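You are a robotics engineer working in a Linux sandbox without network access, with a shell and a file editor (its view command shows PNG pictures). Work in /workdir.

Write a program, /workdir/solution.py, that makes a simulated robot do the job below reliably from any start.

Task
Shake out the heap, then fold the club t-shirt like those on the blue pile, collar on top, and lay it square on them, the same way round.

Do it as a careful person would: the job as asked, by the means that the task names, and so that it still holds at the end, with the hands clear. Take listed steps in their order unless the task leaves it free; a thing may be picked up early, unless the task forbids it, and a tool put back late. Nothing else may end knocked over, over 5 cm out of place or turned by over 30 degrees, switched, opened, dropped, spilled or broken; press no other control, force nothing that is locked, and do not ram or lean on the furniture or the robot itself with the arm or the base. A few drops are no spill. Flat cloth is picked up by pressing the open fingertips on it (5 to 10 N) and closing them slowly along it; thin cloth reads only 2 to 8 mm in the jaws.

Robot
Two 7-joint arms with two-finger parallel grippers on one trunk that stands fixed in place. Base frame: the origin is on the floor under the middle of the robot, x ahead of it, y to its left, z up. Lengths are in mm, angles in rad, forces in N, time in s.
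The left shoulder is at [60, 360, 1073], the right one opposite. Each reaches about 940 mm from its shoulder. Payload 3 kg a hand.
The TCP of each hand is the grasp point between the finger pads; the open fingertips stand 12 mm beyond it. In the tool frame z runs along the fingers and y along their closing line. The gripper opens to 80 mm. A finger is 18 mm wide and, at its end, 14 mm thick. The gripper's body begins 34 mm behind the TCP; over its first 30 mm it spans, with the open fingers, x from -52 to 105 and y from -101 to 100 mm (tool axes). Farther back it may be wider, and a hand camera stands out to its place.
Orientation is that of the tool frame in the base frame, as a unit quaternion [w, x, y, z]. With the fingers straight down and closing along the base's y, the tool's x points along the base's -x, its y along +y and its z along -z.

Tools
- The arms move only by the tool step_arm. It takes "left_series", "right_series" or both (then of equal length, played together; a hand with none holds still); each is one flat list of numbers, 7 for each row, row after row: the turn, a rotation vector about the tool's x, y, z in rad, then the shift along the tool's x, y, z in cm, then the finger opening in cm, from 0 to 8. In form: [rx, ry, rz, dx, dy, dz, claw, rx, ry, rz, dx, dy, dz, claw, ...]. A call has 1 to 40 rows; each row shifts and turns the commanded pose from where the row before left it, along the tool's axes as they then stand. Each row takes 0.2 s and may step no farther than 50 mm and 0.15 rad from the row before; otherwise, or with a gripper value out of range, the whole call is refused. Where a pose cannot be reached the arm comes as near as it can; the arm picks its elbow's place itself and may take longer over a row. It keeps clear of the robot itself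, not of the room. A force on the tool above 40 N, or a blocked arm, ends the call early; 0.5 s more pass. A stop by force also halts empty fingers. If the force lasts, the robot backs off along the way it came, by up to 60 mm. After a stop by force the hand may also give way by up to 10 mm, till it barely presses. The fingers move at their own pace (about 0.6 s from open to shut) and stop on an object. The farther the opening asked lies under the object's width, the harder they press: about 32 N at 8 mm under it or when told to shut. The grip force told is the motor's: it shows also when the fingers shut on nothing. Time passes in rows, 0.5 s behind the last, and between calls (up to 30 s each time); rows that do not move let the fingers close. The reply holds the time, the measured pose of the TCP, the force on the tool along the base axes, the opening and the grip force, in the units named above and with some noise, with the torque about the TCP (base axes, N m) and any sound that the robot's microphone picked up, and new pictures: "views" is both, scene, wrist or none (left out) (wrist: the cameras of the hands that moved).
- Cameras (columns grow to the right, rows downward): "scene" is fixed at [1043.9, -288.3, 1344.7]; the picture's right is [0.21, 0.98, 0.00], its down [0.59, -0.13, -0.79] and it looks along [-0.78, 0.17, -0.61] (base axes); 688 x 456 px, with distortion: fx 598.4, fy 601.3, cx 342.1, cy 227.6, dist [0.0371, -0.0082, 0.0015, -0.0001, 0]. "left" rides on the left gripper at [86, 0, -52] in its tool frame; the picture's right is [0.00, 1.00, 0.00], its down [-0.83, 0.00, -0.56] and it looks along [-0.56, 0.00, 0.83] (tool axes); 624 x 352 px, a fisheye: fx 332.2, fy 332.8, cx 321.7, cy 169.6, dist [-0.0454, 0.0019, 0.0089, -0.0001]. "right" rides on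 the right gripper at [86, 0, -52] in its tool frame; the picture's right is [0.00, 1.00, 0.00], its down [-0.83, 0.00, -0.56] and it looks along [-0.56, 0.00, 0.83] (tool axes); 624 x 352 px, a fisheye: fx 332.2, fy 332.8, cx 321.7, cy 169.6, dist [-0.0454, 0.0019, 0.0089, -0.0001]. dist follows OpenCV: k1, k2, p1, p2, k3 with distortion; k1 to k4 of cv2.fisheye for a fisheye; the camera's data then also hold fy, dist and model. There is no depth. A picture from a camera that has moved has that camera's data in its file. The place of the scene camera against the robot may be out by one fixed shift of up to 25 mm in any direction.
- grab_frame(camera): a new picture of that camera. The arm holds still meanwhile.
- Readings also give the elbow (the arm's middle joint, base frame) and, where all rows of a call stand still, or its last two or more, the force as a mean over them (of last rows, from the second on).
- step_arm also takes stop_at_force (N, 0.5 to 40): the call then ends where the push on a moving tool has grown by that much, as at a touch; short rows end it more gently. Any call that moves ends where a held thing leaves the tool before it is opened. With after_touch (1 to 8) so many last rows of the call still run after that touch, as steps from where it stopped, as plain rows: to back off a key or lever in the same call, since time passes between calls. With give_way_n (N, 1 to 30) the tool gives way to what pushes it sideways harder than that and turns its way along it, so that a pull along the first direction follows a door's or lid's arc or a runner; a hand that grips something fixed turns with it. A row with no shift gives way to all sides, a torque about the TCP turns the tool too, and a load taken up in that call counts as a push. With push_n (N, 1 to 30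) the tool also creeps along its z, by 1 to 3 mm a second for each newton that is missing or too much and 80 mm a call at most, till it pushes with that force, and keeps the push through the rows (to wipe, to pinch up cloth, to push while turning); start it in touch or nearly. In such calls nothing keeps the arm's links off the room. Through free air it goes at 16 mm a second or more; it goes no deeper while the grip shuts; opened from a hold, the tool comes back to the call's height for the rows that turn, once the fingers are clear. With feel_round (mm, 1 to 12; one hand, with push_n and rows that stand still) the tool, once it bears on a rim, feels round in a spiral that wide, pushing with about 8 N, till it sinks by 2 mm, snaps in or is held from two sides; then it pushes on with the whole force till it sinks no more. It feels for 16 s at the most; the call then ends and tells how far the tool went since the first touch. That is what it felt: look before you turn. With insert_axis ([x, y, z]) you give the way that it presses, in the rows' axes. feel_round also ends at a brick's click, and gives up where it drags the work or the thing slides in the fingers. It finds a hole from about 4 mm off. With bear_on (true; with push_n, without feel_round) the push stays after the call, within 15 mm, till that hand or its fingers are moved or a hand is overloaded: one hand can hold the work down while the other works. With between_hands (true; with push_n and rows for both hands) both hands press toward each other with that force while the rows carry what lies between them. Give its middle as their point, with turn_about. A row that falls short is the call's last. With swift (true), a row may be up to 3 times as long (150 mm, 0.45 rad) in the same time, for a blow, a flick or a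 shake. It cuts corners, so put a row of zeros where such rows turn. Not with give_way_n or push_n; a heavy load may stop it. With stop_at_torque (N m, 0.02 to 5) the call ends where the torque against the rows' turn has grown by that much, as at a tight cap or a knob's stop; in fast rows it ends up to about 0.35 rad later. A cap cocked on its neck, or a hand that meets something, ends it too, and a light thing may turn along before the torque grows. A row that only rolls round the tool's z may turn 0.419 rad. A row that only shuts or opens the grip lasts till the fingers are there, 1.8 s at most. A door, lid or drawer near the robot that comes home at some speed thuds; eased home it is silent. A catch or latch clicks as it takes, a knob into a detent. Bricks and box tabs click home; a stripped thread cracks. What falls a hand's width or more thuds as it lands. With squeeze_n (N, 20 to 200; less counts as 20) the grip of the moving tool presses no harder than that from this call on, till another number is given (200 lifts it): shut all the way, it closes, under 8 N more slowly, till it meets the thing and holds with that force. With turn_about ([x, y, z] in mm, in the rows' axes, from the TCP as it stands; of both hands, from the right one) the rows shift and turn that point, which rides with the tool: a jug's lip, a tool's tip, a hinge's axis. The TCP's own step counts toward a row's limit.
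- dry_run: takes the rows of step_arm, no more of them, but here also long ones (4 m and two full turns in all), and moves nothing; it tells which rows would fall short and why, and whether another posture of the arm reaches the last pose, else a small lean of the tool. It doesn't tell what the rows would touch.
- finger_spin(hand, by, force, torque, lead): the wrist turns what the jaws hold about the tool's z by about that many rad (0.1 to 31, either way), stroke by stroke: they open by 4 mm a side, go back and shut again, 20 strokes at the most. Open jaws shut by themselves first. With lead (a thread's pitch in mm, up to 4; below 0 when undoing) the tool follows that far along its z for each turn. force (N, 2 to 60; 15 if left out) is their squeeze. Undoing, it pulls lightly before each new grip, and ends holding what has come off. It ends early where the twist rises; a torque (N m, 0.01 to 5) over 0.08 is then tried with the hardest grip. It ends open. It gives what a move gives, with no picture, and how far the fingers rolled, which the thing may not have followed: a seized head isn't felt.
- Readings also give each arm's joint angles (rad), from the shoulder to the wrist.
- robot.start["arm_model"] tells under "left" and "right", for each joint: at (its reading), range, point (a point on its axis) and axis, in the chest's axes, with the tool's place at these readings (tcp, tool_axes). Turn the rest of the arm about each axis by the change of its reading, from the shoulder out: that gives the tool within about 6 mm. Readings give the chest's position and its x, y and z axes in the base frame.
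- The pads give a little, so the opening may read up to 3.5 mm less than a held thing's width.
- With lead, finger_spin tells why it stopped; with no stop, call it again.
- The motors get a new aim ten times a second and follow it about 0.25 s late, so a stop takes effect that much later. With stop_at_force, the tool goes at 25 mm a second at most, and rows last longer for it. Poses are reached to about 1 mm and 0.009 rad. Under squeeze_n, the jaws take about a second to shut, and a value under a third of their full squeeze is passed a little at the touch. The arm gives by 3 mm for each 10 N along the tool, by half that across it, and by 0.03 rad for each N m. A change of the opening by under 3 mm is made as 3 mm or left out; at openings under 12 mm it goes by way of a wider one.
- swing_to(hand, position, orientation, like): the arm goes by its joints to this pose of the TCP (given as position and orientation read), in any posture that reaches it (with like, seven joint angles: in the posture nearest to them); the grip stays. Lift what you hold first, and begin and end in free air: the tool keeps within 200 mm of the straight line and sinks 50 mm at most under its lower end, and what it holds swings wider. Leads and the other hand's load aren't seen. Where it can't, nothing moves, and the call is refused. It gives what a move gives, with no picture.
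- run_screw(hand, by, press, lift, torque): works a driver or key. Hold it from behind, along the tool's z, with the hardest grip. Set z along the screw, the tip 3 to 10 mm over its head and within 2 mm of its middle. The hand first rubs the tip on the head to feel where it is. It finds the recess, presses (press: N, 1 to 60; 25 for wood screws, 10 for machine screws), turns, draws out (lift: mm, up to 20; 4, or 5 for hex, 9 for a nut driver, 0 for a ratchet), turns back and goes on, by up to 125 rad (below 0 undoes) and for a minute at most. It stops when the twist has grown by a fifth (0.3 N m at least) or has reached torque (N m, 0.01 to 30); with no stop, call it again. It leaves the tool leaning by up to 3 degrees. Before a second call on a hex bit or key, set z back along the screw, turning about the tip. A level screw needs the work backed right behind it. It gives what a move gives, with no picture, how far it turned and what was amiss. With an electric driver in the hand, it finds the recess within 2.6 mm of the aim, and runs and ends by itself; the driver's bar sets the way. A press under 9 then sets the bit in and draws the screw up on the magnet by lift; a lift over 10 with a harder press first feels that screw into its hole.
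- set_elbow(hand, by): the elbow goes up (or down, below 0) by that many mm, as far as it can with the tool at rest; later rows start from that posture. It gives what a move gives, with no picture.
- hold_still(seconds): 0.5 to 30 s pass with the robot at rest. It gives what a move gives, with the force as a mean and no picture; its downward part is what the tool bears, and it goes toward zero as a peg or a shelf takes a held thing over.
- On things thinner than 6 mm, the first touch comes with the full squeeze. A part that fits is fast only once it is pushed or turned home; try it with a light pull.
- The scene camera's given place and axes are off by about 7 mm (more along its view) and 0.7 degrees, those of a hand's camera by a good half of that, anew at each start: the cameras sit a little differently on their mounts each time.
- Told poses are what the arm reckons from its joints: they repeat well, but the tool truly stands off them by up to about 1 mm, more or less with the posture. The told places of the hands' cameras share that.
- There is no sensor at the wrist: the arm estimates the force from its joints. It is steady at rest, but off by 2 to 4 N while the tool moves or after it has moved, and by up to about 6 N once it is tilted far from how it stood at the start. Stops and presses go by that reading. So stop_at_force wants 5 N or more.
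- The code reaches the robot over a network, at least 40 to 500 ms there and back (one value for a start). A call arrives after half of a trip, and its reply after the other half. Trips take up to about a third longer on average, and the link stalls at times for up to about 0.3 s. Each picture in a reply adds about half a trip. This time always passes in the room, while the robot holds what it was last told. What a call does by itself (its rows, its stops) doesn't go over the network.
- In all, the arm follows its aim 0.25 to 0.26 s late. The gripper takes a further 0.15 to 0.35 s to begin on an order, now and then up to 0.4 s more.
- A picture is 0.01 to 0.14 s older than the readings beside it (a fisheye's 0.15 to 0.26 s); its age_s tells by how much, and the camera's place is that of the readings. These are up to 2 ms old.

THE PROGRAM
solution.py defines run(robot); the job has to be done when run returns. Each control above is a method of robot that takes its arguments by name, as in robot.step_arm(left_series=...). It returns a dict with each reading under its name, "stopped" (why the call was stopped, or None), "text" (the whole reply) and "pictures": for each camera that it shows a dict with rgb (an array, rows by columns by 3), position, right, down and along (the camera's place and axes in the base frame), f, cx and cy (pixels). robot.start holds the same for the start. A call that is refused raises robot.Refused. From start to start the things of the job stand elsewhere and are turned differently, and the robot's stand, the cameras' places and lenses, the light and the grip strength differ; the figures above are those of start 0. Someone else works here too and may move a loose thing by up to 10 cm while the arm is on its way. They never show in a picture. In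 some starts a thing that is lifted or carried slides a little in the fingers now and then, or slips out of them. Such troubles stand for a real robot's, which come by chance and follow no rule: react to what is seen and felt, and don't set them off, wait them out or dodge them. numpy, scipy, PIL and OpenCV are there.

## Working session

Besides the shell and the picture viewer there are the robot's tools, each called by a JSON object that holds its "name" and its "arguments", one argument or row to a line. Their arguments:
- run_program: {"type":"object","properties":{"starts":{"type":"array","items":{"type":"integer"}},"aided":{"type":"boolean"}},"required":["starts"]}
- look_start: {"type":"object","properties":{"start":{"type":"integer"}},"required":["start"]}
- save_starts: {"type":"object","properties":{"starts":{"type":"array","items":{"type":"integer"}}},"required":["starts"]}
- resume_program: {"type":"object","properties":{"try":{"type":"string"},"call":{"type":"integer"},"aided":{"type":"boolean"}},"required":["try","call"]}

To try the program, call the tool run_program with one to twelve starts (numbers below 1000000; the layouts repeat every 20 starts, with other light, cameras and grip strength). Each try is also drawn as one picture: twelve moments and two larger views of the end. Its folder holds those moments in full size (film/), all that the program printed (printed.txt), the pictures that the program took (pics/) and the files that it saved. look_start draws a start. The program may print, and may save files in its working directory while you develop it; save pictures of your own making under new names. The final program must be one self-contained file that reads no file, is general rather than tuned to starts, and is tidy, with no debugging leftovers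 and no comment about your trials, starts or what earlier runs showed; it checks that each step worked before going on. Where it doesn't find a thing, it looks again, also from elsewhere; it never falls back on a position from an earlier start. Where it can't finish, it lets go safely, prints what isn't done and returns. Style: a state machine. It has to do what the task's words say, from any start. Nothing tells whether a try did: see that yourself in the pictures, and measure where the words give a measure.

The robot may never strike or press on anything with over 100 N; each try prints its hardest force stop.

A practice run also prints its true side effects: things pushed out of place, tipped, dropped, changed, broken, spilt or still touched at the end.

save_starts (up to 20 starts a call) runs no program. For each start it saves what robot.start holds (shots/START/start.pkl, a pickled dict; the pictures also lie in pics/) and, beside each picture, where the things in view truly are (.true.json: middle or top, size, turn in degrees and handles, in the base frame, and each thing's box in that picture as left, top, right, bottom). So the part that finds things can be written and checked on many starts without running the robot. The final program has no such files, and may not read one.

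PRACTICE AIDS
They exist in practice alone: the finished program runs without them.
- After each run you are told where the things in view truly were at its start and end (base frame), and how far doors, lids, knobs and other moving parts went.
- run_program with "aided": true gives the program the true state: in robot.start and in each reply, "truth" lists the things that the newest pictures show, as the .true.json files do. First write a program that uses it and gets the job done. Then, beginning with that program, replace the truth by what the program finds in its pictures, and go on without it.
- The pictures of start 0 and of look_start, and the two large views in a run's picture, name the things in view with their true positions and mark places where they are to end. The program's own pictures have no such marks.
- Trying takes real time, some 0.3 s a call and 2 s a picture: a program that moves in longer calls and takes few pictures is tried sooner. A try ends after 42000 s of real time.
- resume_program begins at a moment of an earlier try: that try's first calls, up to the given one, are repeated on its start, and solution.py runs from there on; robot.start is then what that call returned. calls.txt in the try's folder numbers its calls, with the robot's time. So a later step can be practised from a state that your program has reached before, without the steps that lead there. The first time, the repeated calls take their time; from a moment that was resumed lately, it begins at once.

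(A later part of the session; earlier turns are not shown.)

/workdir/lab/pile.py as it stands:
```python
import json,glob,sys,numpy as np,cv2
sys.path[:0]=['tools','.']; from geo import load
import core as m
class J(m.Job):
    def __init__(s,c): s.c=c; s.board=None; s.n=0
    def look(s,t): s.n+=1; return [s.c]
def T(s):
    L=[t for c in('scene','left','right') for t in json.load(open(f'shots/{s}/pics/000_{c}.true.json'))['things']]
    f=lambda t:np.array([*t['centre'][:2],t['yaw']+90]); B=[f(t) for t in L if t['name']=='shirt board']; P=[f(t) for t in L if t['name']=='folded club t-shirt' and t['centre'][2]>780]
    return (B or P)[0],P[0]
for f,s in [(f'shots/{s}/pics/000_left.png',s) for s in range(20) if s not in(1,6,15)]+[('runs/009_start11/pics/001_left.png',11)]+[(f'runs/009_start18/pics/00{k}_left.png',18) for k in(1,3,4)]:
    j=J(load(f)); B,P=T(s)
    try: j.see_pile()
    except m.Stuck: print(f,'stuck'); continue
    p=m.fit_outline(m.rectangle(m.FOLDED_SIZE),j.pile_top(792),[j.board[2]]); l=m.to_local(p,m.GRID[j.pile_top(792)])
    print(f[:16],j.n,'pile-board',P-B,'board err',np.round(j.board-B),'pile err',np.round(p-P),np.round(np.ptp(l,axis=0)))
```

View /workdir/view/b.png

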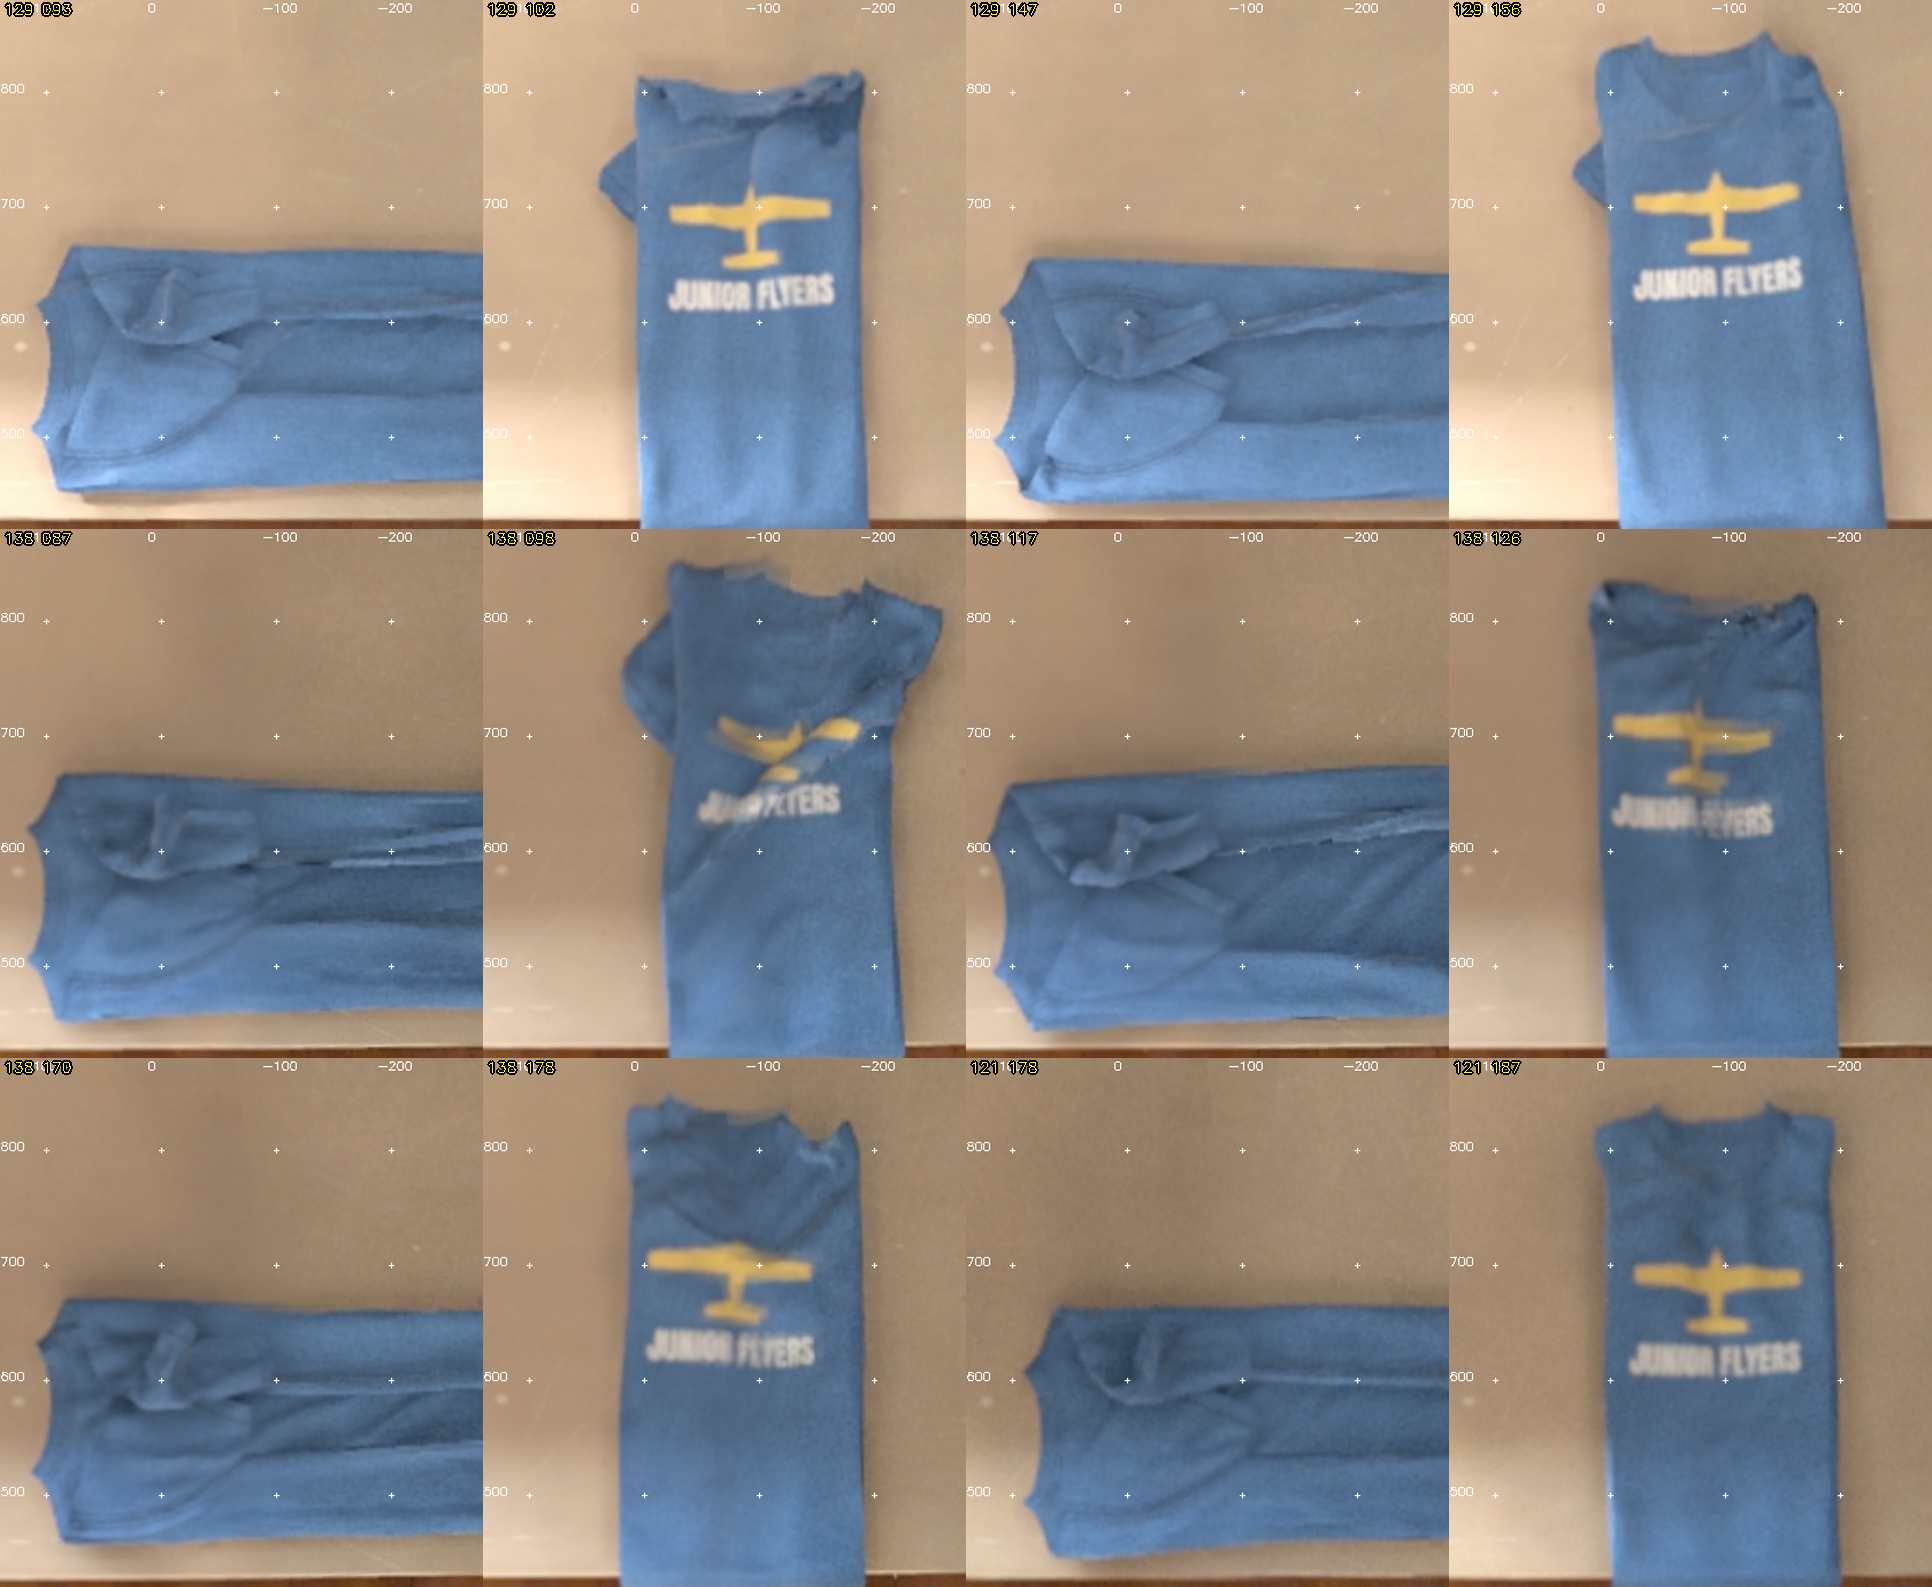

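```bash
cd /workdir && cat tools/pile.py; for r in 022_start42 023_start101 023_start104 024_start42 025_start42 028_start138; do echo "== $r"; grep -E "board|lay_on|check_result|take_back|check " runs/$r/printed.txt | tail -14 | cut -c1-150; ls runs/$r/pics | grep left.png | tail -8 | tr '\n' ' '; echo; done; sed -n '/def turn_over/,$p;/def bring_pile/,/def check_result/p' lab/core_v12_zlay.py | head -90
```

```text
# pile.py RUN N:x,y,heading ... : close top view of the pile at z=808 with the pile's outline
import sys; sys.path[:0]=['/workdir/tools','/workdir']
from geo import *; from mont import mont; import core as m
ims=[];names=[]
for a in sys.argv[1:]:
    run,n,p=a.split(':'); pose=np.array(eval(p),float); c=load(f'/workdir/runs/{run}/pics/{n}_left.png')
    s=.8; U,W=np.meshgrid(np.arange(190,-190,-s),np.arange(170,-170,-s),indexing='ij'); P=m.to_table(pose,np.dstack([U,W]))
    uv=project(c,np.dstack([P,np.full_like(U,805)])).astype(np.float32); im=cv2.remap(np.ascontiguousarray(c["rgb"][...,::-1]),uv[...,0],uv[...,1],cv2.INTER_CUBIC); im=np.uint8(255*(im/255)**.7)
    cv2.rectangle(im,(int((170-107.5)/s),int((190-122)/s)),(int((170+107.5)/s),int((190+122)/s)),(0,0,255),1); ims.append(im); names.append(a)
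mont(ims,'/workdir/view/a.png',4,1,names)
== 022_start42
 #2 lay_on_pi n13 260+0.8 l[653,-97,1236]e2 g3.8 q0.3,-0.2,1.3 r[474,-100,1237]e1 g4.1 q-0.2,-0.6,0.9 
 #3 lay_on_pi n15 264+0.9 l[619,377,1257]e1 g3.8 q-0.1,0.0,1.6 r[619,198,1260]e3 g4.1 q-0.5,0.3,1.1 
 #4 lay_on_pi n14 267+0.8 l[399,377,1028]e1 g3.8 q-0.0,-0.0,1.0 r[399,200,1029]e2 g4.1 q-0.3,0.4,0.7 
 #5 lay_on_pi n15 271+0.9 l[667,377,832]e1 g3.8 q0.0,-0.0,0.6 r[667,200,834]e3 g4.1 q-0.3,0.6,0.6 
== lay_on_pile -> check_result t271 r3494
  check check_result True [0, 12, 16, -17, 3] (22, 22, 24, 24, 14)
== check_result -> return_pile t280 r3631
083_left.png 084_left.png 085_left.png 086_left.png 087_left.png 089_left.png 090_left.png 092_left.png 
== 023_start101
== bring_pile -> lay_on_pile t654 r10012
 #151 lay_on_pi n13 668+0.6 l[649,-99,1228]e3 g2.6 q0.5,-0.3,1.4 r[476,-103,1230]e1 g3.4 q-0.2,-0.6,0.9 
 #152 lay_on_pi n15 672+1.4 l[595,372,1251]e0 g2.3 q0.1,0.0,1.5 r[591,202,1253]e2 g3.1 q-0.4,0.3,1.1 
 #153 lay_on_pi n14 676+1.3 l[374,376,1021]e0 g2.3 q0.1,0.1,1.0 r[372,206,1022]e2 g3.1 q-0.3,0.4,0.6 
 #154 lay_on_pi n16 680+0.8 l[656,374,832]e2 g2.3 q0.1,-0.1,0.6 r[654,204,834]e3 g3.1 q-0.2,0.6,0.6 
== lay_on_pile -> check_result t680 r10410
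  check check_result False [15, 27, -10, 3, 7] (22, 22, 24, 25, 14)
== check_result -> take_back t690 r10489
 #158 take_back n29 703+0.8 r[610,-310,791]e1 g7.8 q0.1,-0.2,0.4 
  board [584. 288.  -1.] []
== take_back -> clear_table t706 r10809
  board [608. 114.  22.] []
  board [632. 125.  26.] []
  check return_pile True [1, 0, 0] (1.6, 1.6, 2)
181_left.png 185_left.png 188_left.png 193_left.png 200_left.png 205_left.png 208_left.png 210_left.png 
== 023_start104
  board [656. 407.   9.] []
  board [657. 393.   8.] []
  board [665. 299.  -5.] []
== bring_pile -> lay_on_pile t264 r3487
 #65 lay_on_pi n13 277+0.6 l[636,-83,1238]e2 g3.8 q0.4,-0.2,1.4 r[469,-90,1239]e2 g4.5 q-0.2,-0.6,0.9 
 #66 lay_on_pi n15 280+0.6 l[681,383,1259]e2 g3.8 q-0.0,0.0,1.6 r[665,215,1261]e3 g4.3 q-0.4,0.3,0.7 
 #67 lay_on_pi n14 284+0.6 l[462,401,1028]e1 g3.8 q0.0,0.0,0.9 r[447,234,1031]e3 g4.1 q-0.2,0.4,0.7 
 #68 lay_on_pi n16 288+0.6 l[743,377,833]e1 g3.8 q0.0,-0.0,0.8 r[727,213,835]e5 g4.1 q-0.2,0.5,0.2 
== lay_on_pile -> check_result t288 r4025
  check check_result True [10, 14, 5, -6, 12] (22, 22, 24, 25, 14)
== check_result -> return_pile t297 r4130
  board [643. 162. -13.] []
  board [668. 155. -13.] []
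  check return_pile True [1, 1, 0] (1.6, 1.6, 2)
072_left.png 077_left.png 079_left.png 084_left.png 089_left.png 096_left.png 100_left.png 103_left.png 
== 024_start42
  check turn_over True [16, 16] (24, 34)
  check bring_pile True [8, 7, 0] (24, 24, 20)
  board [599. 291.  -0.] []
== bring_pile -> lay_on_pile t286 r3880
 #13 lay_on_pi n12 298+0.6 l[750,-13,1106]e3 g3.5 q0.5,-0.2,1.0 r[753,-181,1106]e2 g6.4 q0.2,-0.0,1.4 
 #14 lay_on_pi n12 302+1.4 l[729,372,1106]e3 g3.5 q0.4,-0.1,1.3 r[730,206,1106]e2 g4.3 q0.2,-0.2,0.6 
== lay_on_pile -> check_result t306 r4275
  check check_result False [5, 32, 15, 5, -4] (22, 22, 24, 25, 14)
== check_result -> return_pile t314 r4347
091_left.png 095_left.png 096_left.png 097_left.png 098_left.png 100_left.png 101_left.png 103_left.png 
== 025_start42
  check turn_over True [16, 16] (24, 34)
  check bring_pile True [8, 11, 4] (24, 24, 20)
  board [599. 289.  -0.] []
== bring_pile -> lay_on_pile t289 r642
 #20 lay_on_pi n12 334+1.0 l[758,-14,1108]e3 g6.7 q0.5,-0.2,1.0 r[758,-170,1108]e2 g7.5 q0.4,-0.1,1.4 
 #21 lay_on_pi n11 337+0.9 l[730,366,1106]e2 g6.7 q0.4,-0.1,1.3 r[726,211,1107]e3 g7.2 q0.3,-0.3,0.6 
== lay_on_pile -> check_result t341 r1798
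  check check_result False [15, 26, -11, 17, 0] (22, 22, 24, 25, 14)
== check_result -> return_pile t348 r1888
103_left.png 105_left.png 106_left.png 107_left.png 108_left.png 110_left.png 111_left.png 113_left.png 
== 028_start138
  board [609. 396.  13.] []
  board [620. 261.  -4.] []
== take_strip -> lay_on_pile t680 r13130
 #147 lay_on_pi n12 683+0.8 l[764,-8,1084]e2 g7.8 q0.6,-0.3,1.0 r[759,-176,1085]e1 g7.1 q0.3,-0.1,1.3 
 #148 lay_on_pi n10 686+0.8 l[754,328,1085]e1 g7.8 q0.5,-0.3,1.3 r[742,160,1086]e2 g6.8 q0.3,-0.3,0.8 
== lay_on_pile -> check_result t690 r13360
  check check_result False [8, 28, -8, 9, 3] (21, 21, 22, 22, 12)
== check_result -> take_back t697 r13453
 #154 take_back n27 719+0.7 r[609,-309,791]e2 g3.1 q0.2,-0.2,0.5 
  board [622. 261.  -4.] []
== take_back -> clear_table t722 r13859
  board [637. 260.  -1.] []
  board [637. 227.   6.] []
  check return_pile True [0, 0, 1] (1.6, 1.6, 2)
170_left.png 178_left.png 180_left.png 186_left.png 191_left.png 197_left.png 200_left.png 203_left.png 
    def bring_pile(self):
        """Checks the folded strip, then slides the board to where both hands reach over the pile."""
        shirt, strip = self.see_shirt(z=TABLE + 7), outline(FOLDED_HALF, FOLDED_HALF)
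        self.shirt_pose = pose = fit_outline(strip, shirt.mask, self.shirt_pose[2] + V(-8, 0, 8))
        beyond = edge_distance(paint(to_table(pose, strip)))(shirt.points).max()
        short = shirt.distance(to_table(pose, along_edges(strip))).max()
        if not within((beyond, short), (24, 34)):
            return self.spread
        self.see_pile()
        least_y = shirt.points[:, 1].max() + 72
        self.slide_pile(off_placing(least_y), least_y + FOLDED_SIZE[1] / 2)
        return self.lay_on_pile

    def lay_on_pile(self):
        """Lifts the strip by its shoulders and lays it on the pile: the lower half from the far
        edge to the near one, the upper half back over it."""
        a, pose, pile, shirt = self.arms, self.shirt_pose, self.board, self.shirt
        across = {h: shirt.side(pose, -SIDE[h], 415) + SIDE[h] * 21 for h in HANDS}
        along = min(shirt.end(pose, 1, v) for v in across.values()) - 15
        self.pinch({h: to_table(pose, (along, across[h])) for h in HANDS}, dict.fromkeys(HANDS, pose[2] - 90))
        span, length = norm(a.span()) + 2, along - shirt.end(pose, -1, 0) - 8

        def over(u, height):
            places = {h: to_table(pile, (u, SIDE[h] * span / 2)) for h in HANDS}
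            return {h: at(p - max(stretch(h, p) - PILE_REACH, 0) * radial(h, p), PILE_TOP + height)
                    for h, p in places.items()}

        a.shift(HANDS, at(-60 * towards(pose[2]), 120), step=35)
        self.swing_pair(at(to_table(pose, (300, 0)), TABLE + length + 70), heading(a.span()), span, step=40)
        self.carry(HANDS)
        self.swing_pair(at(to_table(pile, (10, 0)), PILE_TOP + length + 35), pile[2] + 90, span, step=35)
        self.placed = True
        self.carry(HANDS)
        for u, height in ((10, length + 6), (-210, length - 195)):
            a.move(over(u, height), step=25)
        self.carry(HANDS)
        for u, height in ((-110, 185), (-5, 110), (71, 36)):
            a.move(over(u, height), step=25)
        self.carry(HANDS)
        a.grip(HANDS, 44.)
        for u, height in ((109, 52), (115, 130)):
            a.move(over(u, height), step=15)
        return self.check_result

    def check_result(self):
```

```bash
cd /workdir && ls runs/028_start138/pics | grep left.png | tail -12 | tr '\n' ' '; ls runs/023_start104/pics | grep left.png | tail -6| tr '\n' ' '; python3 tools/pile.py 025_start42:113:599,289,0 024_start42:103:599,291,0 028_start138:191:620,261,-4 022_start42:092:599,289,0 023_start104:096:665,299,-5 023_start101:193:584,288,-1 023_start104:103:668,155,-13 028_start138:180:609,396,13; cat tools/exp.py; sed -n 1,60p tools/tail_aided.py | cut -c1-200 | tail -25
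```

```text
148_left.png 155_left.png 162_left.png 165_left.png 170_left.png 178_left.png 180_left.png 186_left.png 191_left.png 197_left.png 200_left.png 203_left.png 079_left.png 084_left.png 089_left.png 096_left.png 100_left.png 103_left.png 

def probe(self):
    a, pose = self.arms, self.shirt_pose
    edge = {h: self.shirt.side(pose, SIDE[h], WAIST) for h in HANDS}
    for k, (opening, inset, deep) in enumerate(((62, 19, 0), (44, 19, 0), (62, 10, 0), (62, 28, 0), (62, 19, 0))):
        places = {h: to_table(pose, (WAIST, edge[h] - SIDE[h] * inset)) for h in HANDS}
        yaws = {h: pose[2] - SIDE[h] * 90 for h in HANDS}
        tools = postures({h: at(p, TABLE + 12) for h, p in places.items()}, yaws)
        low = {h: at(p, TABLE - deep + np.abs(tools[h][2]) @ (9, opening / 2 + 7, 12)) for h, p in places.items()}
        a.gap.update(dict.fromkeys(HANDS, float(opening)))
        if k == 0: a.travel({h: p + (0, 0, 60) for h, p in low.items()}, yaws, tools)
        a.move({h: p + (0, 0, 14) for h, p in low.items()}, yaws, tools, rows=2)
        a.shift(HANDS, (0, 0, -14), rows=2); a.wait(HANDS, 2); a.play()
        F = [np.round(a.reply[h + '_contact_force'], 0).tolist() for h in HANDS]; Z = [round(a.reply[h + '_position'][2] - low[h][2], 1) for h in HANDS]
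        a.grip(HANDS, 0.); a.shift(HANDS, (0, 0, 22)); a.shift(HANDS, (0, 0, 18)); a.play(views='wrist')
        print('PROBE', opening, inset, deep, 'force', F, 'z', Z, 'thick', [a.thickness(h) for h in HANDS])
        if k == 4 or (k >= 3 and min(map(a.thickness, HANDS)) > 5): break
        a.shift(HANDS, (0, 0, -37), rows=2); a.grip(HANDS, float(opening)); a.shift(HANDS, (0, 0, 25))
Job.pinch_waist = probe


def run(robot):
    j = Job(robot); a = j.arms; _noisy_play.t0 = 999; _noisy_play.job = j
    j.home, j.board = V(599, 204, 1), V(599, 287, 0)
    j.shirt_pose = V(566, -399, 90)
    s = j.turn_over()
    if s == j.bring_pile: s = j.bring_pile()
    if s == j.lay_on_pile:
        j.lay_on_pile()
        j.check_result()
        closeups(j)
        if name == 'locate': print('  fit', np.round(r), 'up' if self.face_up else 'down', 'share', round(self.share, 2))
        elif name == 'holds': r = sorted(r, key=lambda h: h.cost); print('  holds', *[_r(h[:4]) for h in r[:4]], r and _r([r[0].places]))
        elif name == 'see_pile': print('  board', np.round(self.board), [(t['centre'][:2], round(t['yaw'] + 90)) for t in L.get('truth') or [] if t['name'] == 'shirt board'])
        elif name == 'see_shirt':
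            for t in L.get('truth') or []:
                if t['name'] == 'club t-shirt' and 'own_corners' in t: print('  own', str(np.array(t['own_corners'] + [t['neck']], int).tolist()).replace(' ', ''), t.get('lies_open'))
        else: print('==', name, '->', r and r.__name__, f"t{L['t']:.0f} r{_time.time() - _T0:.0f}")
        if name == 'return_pile': closeups(self)
        return r
    g.__name__ = name; setattr(cls, name, g)
def closeups(j):
    a, b = j.arms, j.board; _noisy_play.t0 = 9999
    j.rest('right'); a.gap['left'] = 80.
    for cam, yaw, pitch in ((at(b, PILE_TOP + 330), -90, -34), (at(b[:2] + (-10, -300), PILE_TOP + 130), 90, 32), (at(b[:2] + (-230, 0), PILE_TOP + 200), 0, 12)):
        R = tool(yaw, pitch); a.to('left', cam - R @ CAMERA + (0, 0, 60), yaw, R); a.to('left', cam - R @ CAMERA, yaw, R); a.wait(['left'], 1); a.play(views='wrist')
_trace(Shirt, 'locate'); _trace(Shirt, 'holds')
_within = within
def within(errors, limits):
    r = _within(errors, limits); name = _sys._getframe(1).f_code.co_name; print('  check', name, r, np.round(errors).astype(int).tolist(), limits)
    return r if name in ('lies_open', 'return_pile') else _within(errors, (9 if name == 'check_result' else 3) * V(*limits))
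_swing = Arms.swing
def _noisy_swing(self, hand, p, R, joints):
    _swing(self, hand, p, R, joints); _noisy_play.calls += 1; print('  swing', hand, np.round(self.reply[hand + '_joint angles'], 2))
Arms.swing = _noisy_swing
for _n in 'see_pile see_shirt clear_table shake_out begin_again take_tip trail_out recover stretch_ends spread fold_first_side fold_other_side turn_over bring_pile take_strip lay_on_pile check_result 
```

View /workdir/view/a.png

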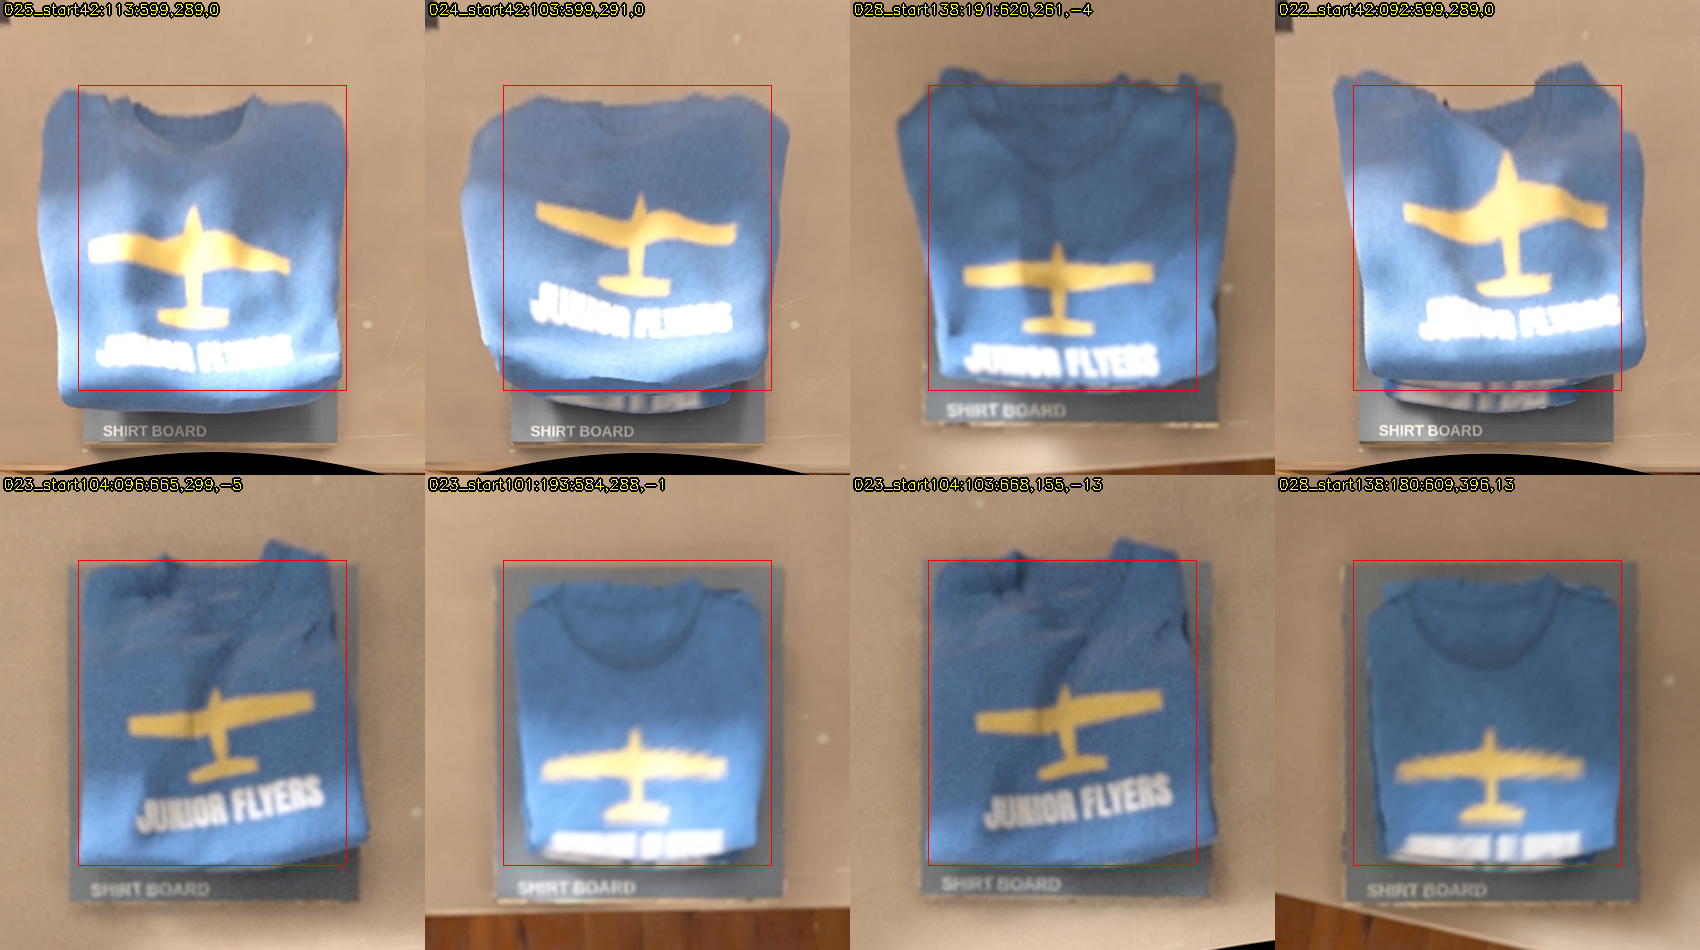

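```bash
cd /workdir && for r in 024_start42 025_start42 026_start121 028_start129 028_start138; do echo "=========== $r"; awk '/check turn_over/{p=1} p{print} /check bring_pile|== bring_pile/{if(p)print "--"; p=0}' runs/$r/printed.txt | grep -v " look " | cut -c1-135; done; grep -n "fold_other_side True" -A3 runs/026_start121/printed.txt runs/028_start1*/printed.txt | grep -E "pinch|put_down" | cut -c1-160; sed -n 1,80p sim/kin.py | cut -c1-220
```

```text
=========== 024_start42
  check turn_over True [16, 16] (24, 34)
 #2 pinch n32 258+3.1 l[650,48,773]e1 g3.5 q0.5,-0.6,0.7 r[475,48,778]e4 g3.2 q-0.4,-0.8,0.1 
 #3 turn_over n14 261+0.7 l[653,-78,1240]e0 g3.5 q0.7,-0.4,1.4 r[475,-81,1241]e1 g3.2 q-0.3,-0.7,0.9 
   T  hand 54,-365,443 hem 24,-416,4 -7,-390,25 slv -53,-434,386 65,-418,350 nape -19,-336,429 mid -23,-377,258 box 70,-425,344 76,-354
  swing right [ 0.57 -0.46  0.09  2.28 -0.44  0.85  0.87]
 #5 turn_over n12 266+0.9 l[520,4,1240]e1 g3.5 q0.5,0.2,1.4 r[519,-173,1240]e1 g3.2 q-0.6,-0.0,1.4 
   T  hand -78,-283,443 hem -49,-379,8 -34,-421,12 slv -22,-400,355 -43,-272,351 nape -113,-362,433 mid -75,-383,255 box -56,-490,8 -38
  swing right [ 0.23 -0.23  0.1   1.9   0.14  1.43 -1.27]
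 #7 put_down n22 274+0.7 l[782,4,766]e2 g3.5 q0.2,-0.3,0.4 r[782,-173,765]e1 g3.2 q0.0,0.1,0.2 
   T  hand 184,-288,-30 hem -169,-356,-106 -177,-427,-105 slv 139,-401,-55 134,-275,-50 nape 163,-373,-23 mid 29,-380,-52 box -202,-480
== turn_over -> bring_pile t274 r3769
   T  hand -60,-256,415 hem -171,-345,-104 -179,-418,-103 slv 138,-394,-55 137,-270,-49 nape 240,-371,-54 mid 33,-374,-52 box -204,-470
  swing right [ 0.1  -0.08  0.13  1.76  0.06  1.64  0.23]
  own [[428,-58,692],[420,-131,693],[737,-107,741],[736,17,747],[839,-84,742]] 0.51
  check bring_pile True [8, 7, 0] (24, 24, 20)
--
=========== 025_start42
  check turn_over True [16, 16] (24, 34)
 #2 pinch n32 261+6.4 l[651,49,774]e2 g3.2 q0.5,-0.6,0.8 r[476,48,778]e3 g3.5 q-0.4,-0.8,0.1 
 #3 turn_over n14 265+0.8 l[654,-78,1240]e1 g3.2 q0.7,-0.4,1.4 r[475,-81,1241]e2 g3.5 q-0.3,-0.7,0.9 
   T  hand 54,-365,443 hem 22,-416,3 -15,-390,23 slv -77,-427,368 71,-411,349 nape -19,-339,434 mid -22,-375,256 box 77,-417,343 73,-35
  swing right [ 0.57 -0.46  0.1   2.29 -0.44  0.85  0.87]
 #5 turn_over n12 270+0.6 l[521,3,1239]e1 g3.2 q0.6,0.2,1.4 r[520,-172,1240]e1 g3.2 q-0.6,-0.0,1.4 
   T  hand -78,-284,443 hem -61,-369,4 -11,-445,12 slv -21,-415,352 -48,-270,350 nape -111,-361,434 mid -77,-381,254 box -100,-476,444 
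  swing right [ 0.22 -0.23  0.1   1.91  0.14  1.42 -1.26]
 #7 put_down n22 277+0.7 l[782,5,766]e3 g3.2 q0.2,-0.3,0.4 r[779,-171,765]e3 g3.2 q0.0,0.1,0.2 
   T  hand 184,-287,-29 hem -172,-341,-110 -175,-436,-115 slv 129,-426,-55 142,-260,-52 nape 167,-371,-18 mid 26,-375,-52 box -197,-479
== turn_over -> bring_pile t277 r509
   T  hand -59,-257,415 hem -170,-336,-109 -176,-431,-114 slv 127,-420,-55 143,-254,-53 nape 234,-371,-54 mid 27,-370,-53 box -198,-474
  swing right [-0.06 -0.08  0.29  1.76  0.07  1.64  0.23]
  own [[429,-49,687],[423,-144,682],[726,-133,741],[742,33,743],[833,-84,742]] 0.52
  check bring_pile True [8, 11, 4] (24, 24, 20)
--
=========== 026_start121
  check turn_over True [4, 12] (24, 34)
 #92 pinch n32 419+2.9 l[648,55,773]e3 g2.2 q0.5,-0.6,0.7 r[476,52,776]e3 g4.8 q-0.4,-1.0,0.2 
 #93 turn_over n14 423+1.4 l[646,-72,1238]e2 g2.2 q0.7,-0.4,1.4 r[477,-71,1239]e1 g4.8 q-0.2,-0.6,0.9 
  swing right [ 0.57 -0.44  0.11  2.27 -0.46  0.85  0.92]
 #95 turn_over n12 428+1.4 l[519,-1,1239]e1 g2.2 q0.6,0.2,1.3 r[520,-169,1240]e1 g4.5 q-0.6,-0.0,1.4 
  swing right [ 0.23 -0.23  0.09  1.91  0.16  1.41 -1.27]
 #97 put_down n22 436+0.8 l[782,-2,765]e2 g2.2 q0.2,-0.3,0.3 r[777,-171,764]e3 g4.5 q0.0,0.1,0.2 
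== turn_over -> bring_pile t436 r7879
  swing right [-0.03 -0.08  0.26  1.77  0.07  1.64  0.23]
  check bring_pile False [24, 10, -1] (24, 24, 20)
--
  check turn_over True [6, 9] (24, 34)
 #139 pinch n32 627+3.4 l[637,55,774]e0 g5.0 q0.3,-0.4,0.7 r[473,52,776]e1 g5.3 q-0.3,-1.1,0.2 
 #140 turn_over n14 631+0.9 l[641,-74,1240]e1 g5.0 q0.5,-0.3,1.4 r[475,-76,1240]e0 g5.3 q-0.2,-0.6,0.9 
  swing right [ 0.57 -0.46  0.11  2.29 -0.46  0.84  0.9 ]
 #142 turn_over n12 636+0.9 l[519,-2,1239]e1 g4.8 q0.4,0.2,1.3 r[520,-168,1240]e1 g4.2 q-0.6,-0.0,1.4 
  swing right [ 0.23 -0.23  0.1   1.91  0.16  1.42 -1.26]
 #144 put_down n22 643+0.9 l[780,-1,765]e2 g4.5 q0.1,-0.1,0.3 r[777,-166,765]e4 g4.5 q0.0,0.1,0.2 
== turn_over -> bring_pile t643 r11365
  swing left [0.32 0.19 0.28 1.44 0.05 1.67 0.61]
  swing right [ 0.11 -0.08  0.13  1.76  0.06  1.64  0.23]
== bring_pile -> spread t652 r11465
--
=========== 028_start129
  check turn_over True [1, 15] (24, 34)
 #67 pinch n32 310+6.6 l[641,70,774]e1 g3.8 q0.5,-0.6,0.7 r[478,69,776]e1 g4.0 q-0.4,-0.9,0.2 
 #68 turn_over n14 314+1.0 l[642,-57,1240]e1 g3.8 q0.7,-0.4,1.5 r[478,-56,1240]e1 g4.0 q-0.2,-0.6,0.9 
  swing right [ 0.58 -0.41  0.12  2.23 -0.45  0.87  0.92]
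 #70 turn_over n12 319+0.8 l[520,-2,1239]e1 g3.4 q0.6,0.2,1.3 r[520,-167,1240]e1 g3.6 q-0.6,-0.0,1.4 
  swing right [ 0.22 -0.23  0.11  1.91  0.17  1.42 -1.26]
 #72 put_down n22 327+0.9 l[780,-3,766]e2 g3.4 q0.2,-0.3,0.3 r[778,-168,766]e2 g3.6 q0.1,0.1,0.2 
== turn_over -> bring_pile t327 r6040
  swing right [ 0.09 -0.08  0.14  1.76  0.05  1.64  0.24]
  check bring_pile False [18, 2, -7, 2, -11, -31] (14, 14, 30, 24, 22, 17)
--
  check turn_over True [1, 22] (24, 34)
 #111 pinch n32 537+6.5 l[632,73,773]e1 g2.5 q0.4,-0.4,0.6 r[464,76,779]e4 g4.5 q-0.3,-1.0,0.2 
 #112 pinch n20 545+3.5 l[632,73,774]e1 g5.6 q0.4,-0.5,0.6 r[464,76,779]e4 g4.5 q-0.3,-1.0,0.2 
 #113 turn_over n14 548+1.1 l[629,-57,1239]e2 g5.4 q0.6,-0.3,1.5 r[463,-56,1242]e2 g4.5 q-0.2,-0.6,1.0 
  swing right [ 0.59 -0.43  0.14  2.24 -0.44  0.9   0.94]
 #115 turn_over n13 555+1.6 l[519,-2,1240]e1 g5.2 q0.4,0.2,1.3 r[520,-167,1241]e1 g4.3 q-0.6,-0.0,1.4 
  swing right [ 0.22 -0.23  0.1   1.9   0.17  1.42 -1.26]
 #117 put_down n22 562+1.1 l[779,-4,766]e2 g5.2 q0.2,-0.1,0.3 r[777,-168,764]e2 g4.3 q0.0,0.1,0.2 
== turn_over -> bring_pile t562 r10456
  swing left [0.34 0.19 0.26 1.44 0.05 1.67 0.6 ]
  swing right [ 0.13 -0.08  0.11  1.76  0.05  1.65  0.24]
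  check bring_pile False [16, 7, 32, -1, 6, -4] (14, 14, 30, 24, 22, 17)
--
=========== 028_start138
  check turn_over True [-1, 16] (24, 34)
 #63 pinch n32 297+2.1 l[635,76,774]e1 g2.5 q0.3,-0.4,0.6 r[474,75,775]e2 g4.7 q-0.4,-1.1,0.2 
 #64 pinch n20 304+3.0 l[635,75,773]e2 g5.6 q0.3,-0.4,0.6 r[474,75,776]e2 g4.7 q-0.3,-1.1,0.2 
 #65 turn_over n14 307+0.8 l[630,-49,1241]e2 g5.6 q0.5,-0.2,1.5 r[468,-48,1239]e2 g4.7 q-0.2,-0.6,1.0 
  swing right [ 0.6  -0.4   0.13  2.21 -0.41  0.92  0.91]
 #67 turn_over n12 312+0.7 l[519,-4,1240]e1 g5.6 q0.4,0.2,1.3 r[520,-167,1240]e1 g4.7 q-0.6,-0.0,1.4 
  swing right [ 0.22 -0.23  0.11  1.9   0.17  1.42 -1.27]
 #69 put_down n22 319+0.7 l[778,-6,766]e3 g5.3 q0.1,-0.0,0.3 r[778,-164,765]e2 g4.7 q0.1,0.1,0.2 
== turn_over -> bring_pile t319 r6320
  swing left [0.3  0.2  0.3  1.43 0.05 1.68 0.6 ]
  swing right [-0.01 -0.08  0.24  1.76  0.07  1.64  0.23]
  check bring_pile False [18, 21, -24, 47, -9, -2] (14, 14, 30, 24, 22, 17)
--
  check turn_over True [10, 16] (24, 34)
 #87 pinch n32 413+6.3 l[629,80,773]e3 g6.5 q0.4,-0.5,0.6 r[466,75,774]e3 g5.3 q-0.4,-0.9,0.1 
 #88 turn_over n14 417+1.4 l[638,-49,1240]e1 g6.5 q0.6,-0.3,1.5 r[472,-53,1238]e2 g5.3 q-0.3,-0.6,1.0 
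  swing right [ 0.59 -0.41  0.12  2.23 -0.4   0.89  0.87]
 #90 turn_over n12 423+1.5 l[519,-3,1239]e1 g6.2 q0.5,0.2,1.3 r[520,-168,1240]e1 g5.3 q-0.6,-0.0,1.4 
  swing right [ 0.22 -0.23  0.11  1.91  0.16  1.41 -1.26]
 #92 put_down n22 431+1.4 l[778,-4,766]e3 g6.2 q0.2,-0.1,0.3 r[776,-167,765]e3 g4.3 q0.0,0.1,0.2 
== turn_over -> bring_pile t431 r8627
  swing right [ 0.07 -0.08  0.16  1.77  0.06  1.64  0.23]
== bring_pile -> spread t438 r8731
--
  check turn_over True [0, 15] (24, 34)
 #132 pinch n33 626+6.5 l[637,71,773]e3 g4.7 q0.5,-0.6,0.7 r[483,74,776]e2 g3.7 q-0.5,-0.9,0.1 
 #133 turn_over n14 629+0.6 l[644,-59,1240]e1 g4.7 q0.7,-0.4,1.5 r[484,-57,1240]e1 g3.7 q-0.4,-0.8,1.0 
  swing right [ 0.6  -0.4   0.1   2.24 -0.5   0.84  0.96]
 #135 turn_over n13 634+0.9 l[519,-5,1239]e2 g4.7 q0.6,0.2,1.3 r[519,-165,1240]e1 g3.4 q-0.7,-0.0,1.4 
  swing right [ 0.24 -0.23  0.09  1.91  0.18  1.41 -1.27]
 #137 put_down n22 642+0.7 l[776,-8,765]e3 g4.7 q0.2,-0.2,0.3 r[777,-164,765]e1 g3.4 q0.0,0.1,0.2 
== turn_over -> bring_pile t642 r12792
  swing right [-0.03 -0.08  0.26  1.76  0.06  1.64  0.23]
  check bring_pile True [3, 2, 24, -5, 15, -5] (14, 14, 30, 24, 22, 17)
--
runs/026_start121/printed.txt-135- #89 pinch n18 403+6.6 l[774,-20,776]e2 g3.4 q0.3,-0.4,0.7 r[694,-379,773]e2 g3.6 q0.0,-0.0,0.6 
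runs/026_start121/printed.txt-136- #90 put_down n8 405+0.7 l[621,-14,771]e3 g3.4 q0.4,-0.4,0.7 r[626,-378,771]e2 g3.6 q0.0,-0.0,0.4 
runs/026_start121/printed.txt-209- #135 pinch n16 609+3.5 l[771,-26,776]e1 g3.4 q0.2,-0.3,0.7 r[703,-377,773]e2 g4.5 q-0.1,0.1,0.6 
runs/026_start121/printed.txt-210- #136 put_down n8 611+0.6 l[612,-26,772]e1 g3.1 q0.2,-0.3,0.7 r[624,-377,772]e1 g4.5 q-0.1,0.1,0.4 
runs/028_start129/printed.txt-97- #64 pinch n18 290+6.6 l[777,-23,776]e1 g3.4 q0.3,-0.4,0.6 r[681,-360,774]e2 g3.1 q0.0,-0.0,0.6 
runs/028_start129/printed.txt-98- #65 put_down n8 293+0.8 l[614,-12,772]e2 g3.4 q0.4,-0.4,0.7 r[636,-358,772]e2 g3.1 q0.0,-0.0,0.5 
runs/028_start129/printed.txt-168- #108 pinch n17 516+6.7 l[781,-19,776]e1 g4.3 q0.2,-0.3,0.6 r[667,-354,773]e3 g3.2 q0.0,-0.1,0.5 
runs/028_start129/printed.txt-169- #109 put_down n11 519+1.6 l[592,-4,771]e1 g4.3 q0.3,-0.3,0.6 r[625,-351,772]e3 g3.2 q0.0,-0.0,0.4 
runs/028_start138/printed.txt-91- #59 pinch n17 279+6.4 l[781,-10,776]e2 g3.7 q0.2,-0.3,0.7 r[679,-358,773]e3 g4.7 q-0.0,0.1,0.5 
runs/028_start138/printed.txt-92- #60 put_down n11 282+0.7 l[605,-2,773]e2 g3.7 q0.2,-0.3,0.6 r[632,-355,771]e3 g4.7 q-0.0,0.1,0.4 
runs/028_start138/printed.txt-132- #84 pinch n16 392+6.9 l[789,8,775]e1 g3.7 q0.2,-0.3,0.7 r[717,-336,774]e1 g3.7 q-0.0,0.0,0.6 
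runs/028_start138/printed.txt-133- #85 put_down n11 395+0.6 l[597,-1,771]e2 g3.7 q0.3,-0.3,0.6 r[638,-339,772]e1 g3.7 q-0.0,0.0,0.5 
runs/028_start138/printed.txt-205- #129 pinch n18 604+3.3 l[780,-16,776]e2 g3.7 q0.3,-0.4,0.6 r[684,-362,775]e3 g4.7 q0.0,-0.1,0.5 
runs/028_start138/printed.txt-206- #130 put_down n11 608+1.5 l[611,-5,772]e2 g3.7 q0.4,-0.4,0.7 r[638,-359,773]e2 g4.7 q0.0,-0.1,0.4 
import numpy as np, pickle
from scipy.spatial.transform import Rotation as Rot
MODEL=pickle.load(open('/workdir/shots/0/start.pkl','rb'))['arm_model']; CHEST=np.array([0,0,1073.])
def rodr(a,t):
    K=np.array([[0,-a[2],a[1]],[a[2],0,-a[0]],[-a[1],a[0],0]]); return np.eye(3)+np.sin(t)*K+(1-np.cos(t))*K@K
class Arm:
    def __init__(s,h):
        m=MODEL[h]; s.at=np.array(m['at']); s.P=np.array(m['point'])+CHEST; s.ax=np.array(m['axis']); s.ax/=np.linalg.norm(s.ax,axis=1)[:,None]
        s.tcp=np.array(m['tcp'])+CHEST; s.R0=Rot.from_matrix(np.array(m['tool_axes']).T).as_matrix(); s.lo,s.hi=np.array(m['range']).T
    def fk(s,q):
        R=np.eye(3); t=np.zeros(3); P=np.empty((7,3)); A=np.empty((7,3))
        for i in range(7):
            P[i]=R@s.P[i]+t; A[i]=R@s.ax[i]; Q=rodr(A[i],q[i]-s.at[i]); R=Q@R; t=Q@(t-P[i])+P[i]
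        return R@s.tcp+t,R@s.R0,P,A
    def ik(s,q,p,R,n=25):
        q=np.array(q,float)
        for it in range(n):
            p0,R0,P,A=s.fk(q); e=np.r_[(p-p0)/300,Rot.from_matrix(R@R0.T).as_rotvec()]
            if np.abs(e).max()<5e-4 and it: break
            J=np.r_[np.cross(A,p0-P).T/300,A.T]; w=np.clip(np.minimum(q-s.lo,s.hi-q)/.25,.05,1); Jw=J*w
            Ji=w[:,None]*(Jw.T@np.linalg.inv(Jw@Jw.T+2e-3*np.eye(6))); g=np.zeros(7)
            if it==0: g[2]=-.08*q[2]; g+=.5*(np.maximum(s.lo+.3-q,0)-np.maximum(q-s.hi+.3,0))
            dq=Ji@e+g-Ji@(J@g); q=np.clip(q+dq*min(1,.3/np.abs(dq).max()),s.lo,s.hi); q[3]=max(q[3],.5)
        p0,R0,P,A=s.fk(q); return q,np.linalg.norm(p-p0),Rot.from_matrix(R@R0.T).magnitude()
    def balls(s,q):
        p,R,P,A=s.fk(q); B=[]
        for a,b,r in((P[0],P[2],65),(P[2],P[3],65),(P[3],P[4],60),(P[4],P[6]-R[:,2]*0,55),(p-R[:,2]*280,p-R[:,2]*120,50)):
            B+=[np.r_[a+(b-a)*u,r] for u in np.linspace(0,1,6)]
        B+=[np.r_[p+R@[0,y,-66],34] for y in(-68,-34,0,34,68)]+[np.r_[p+R@[80,0,-58],28],np.r_[p+R@[45,0,-66],30],np.r_[p+R@[0,0,-12],22]]
        return np.array(B)
ARMS={h:Arm(h) for h in('left','right')}
def clearance(ql,qr):
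    a,b=ARMS['left'].balls(ql),ARMS['right'].balls(qr); w=[p-200*R[:,2] for p,R,_,_ in(ARMS['left'].fk(ql),ARMS['right'].fk(qr))]
    return min((np.linalg.norm(a[:,None,:3]-b[None,:,:3],axis=2)-a[:,3,None]-b[:,3]).min(),np.linalg.norm(w[0]-w[1])-220)
```

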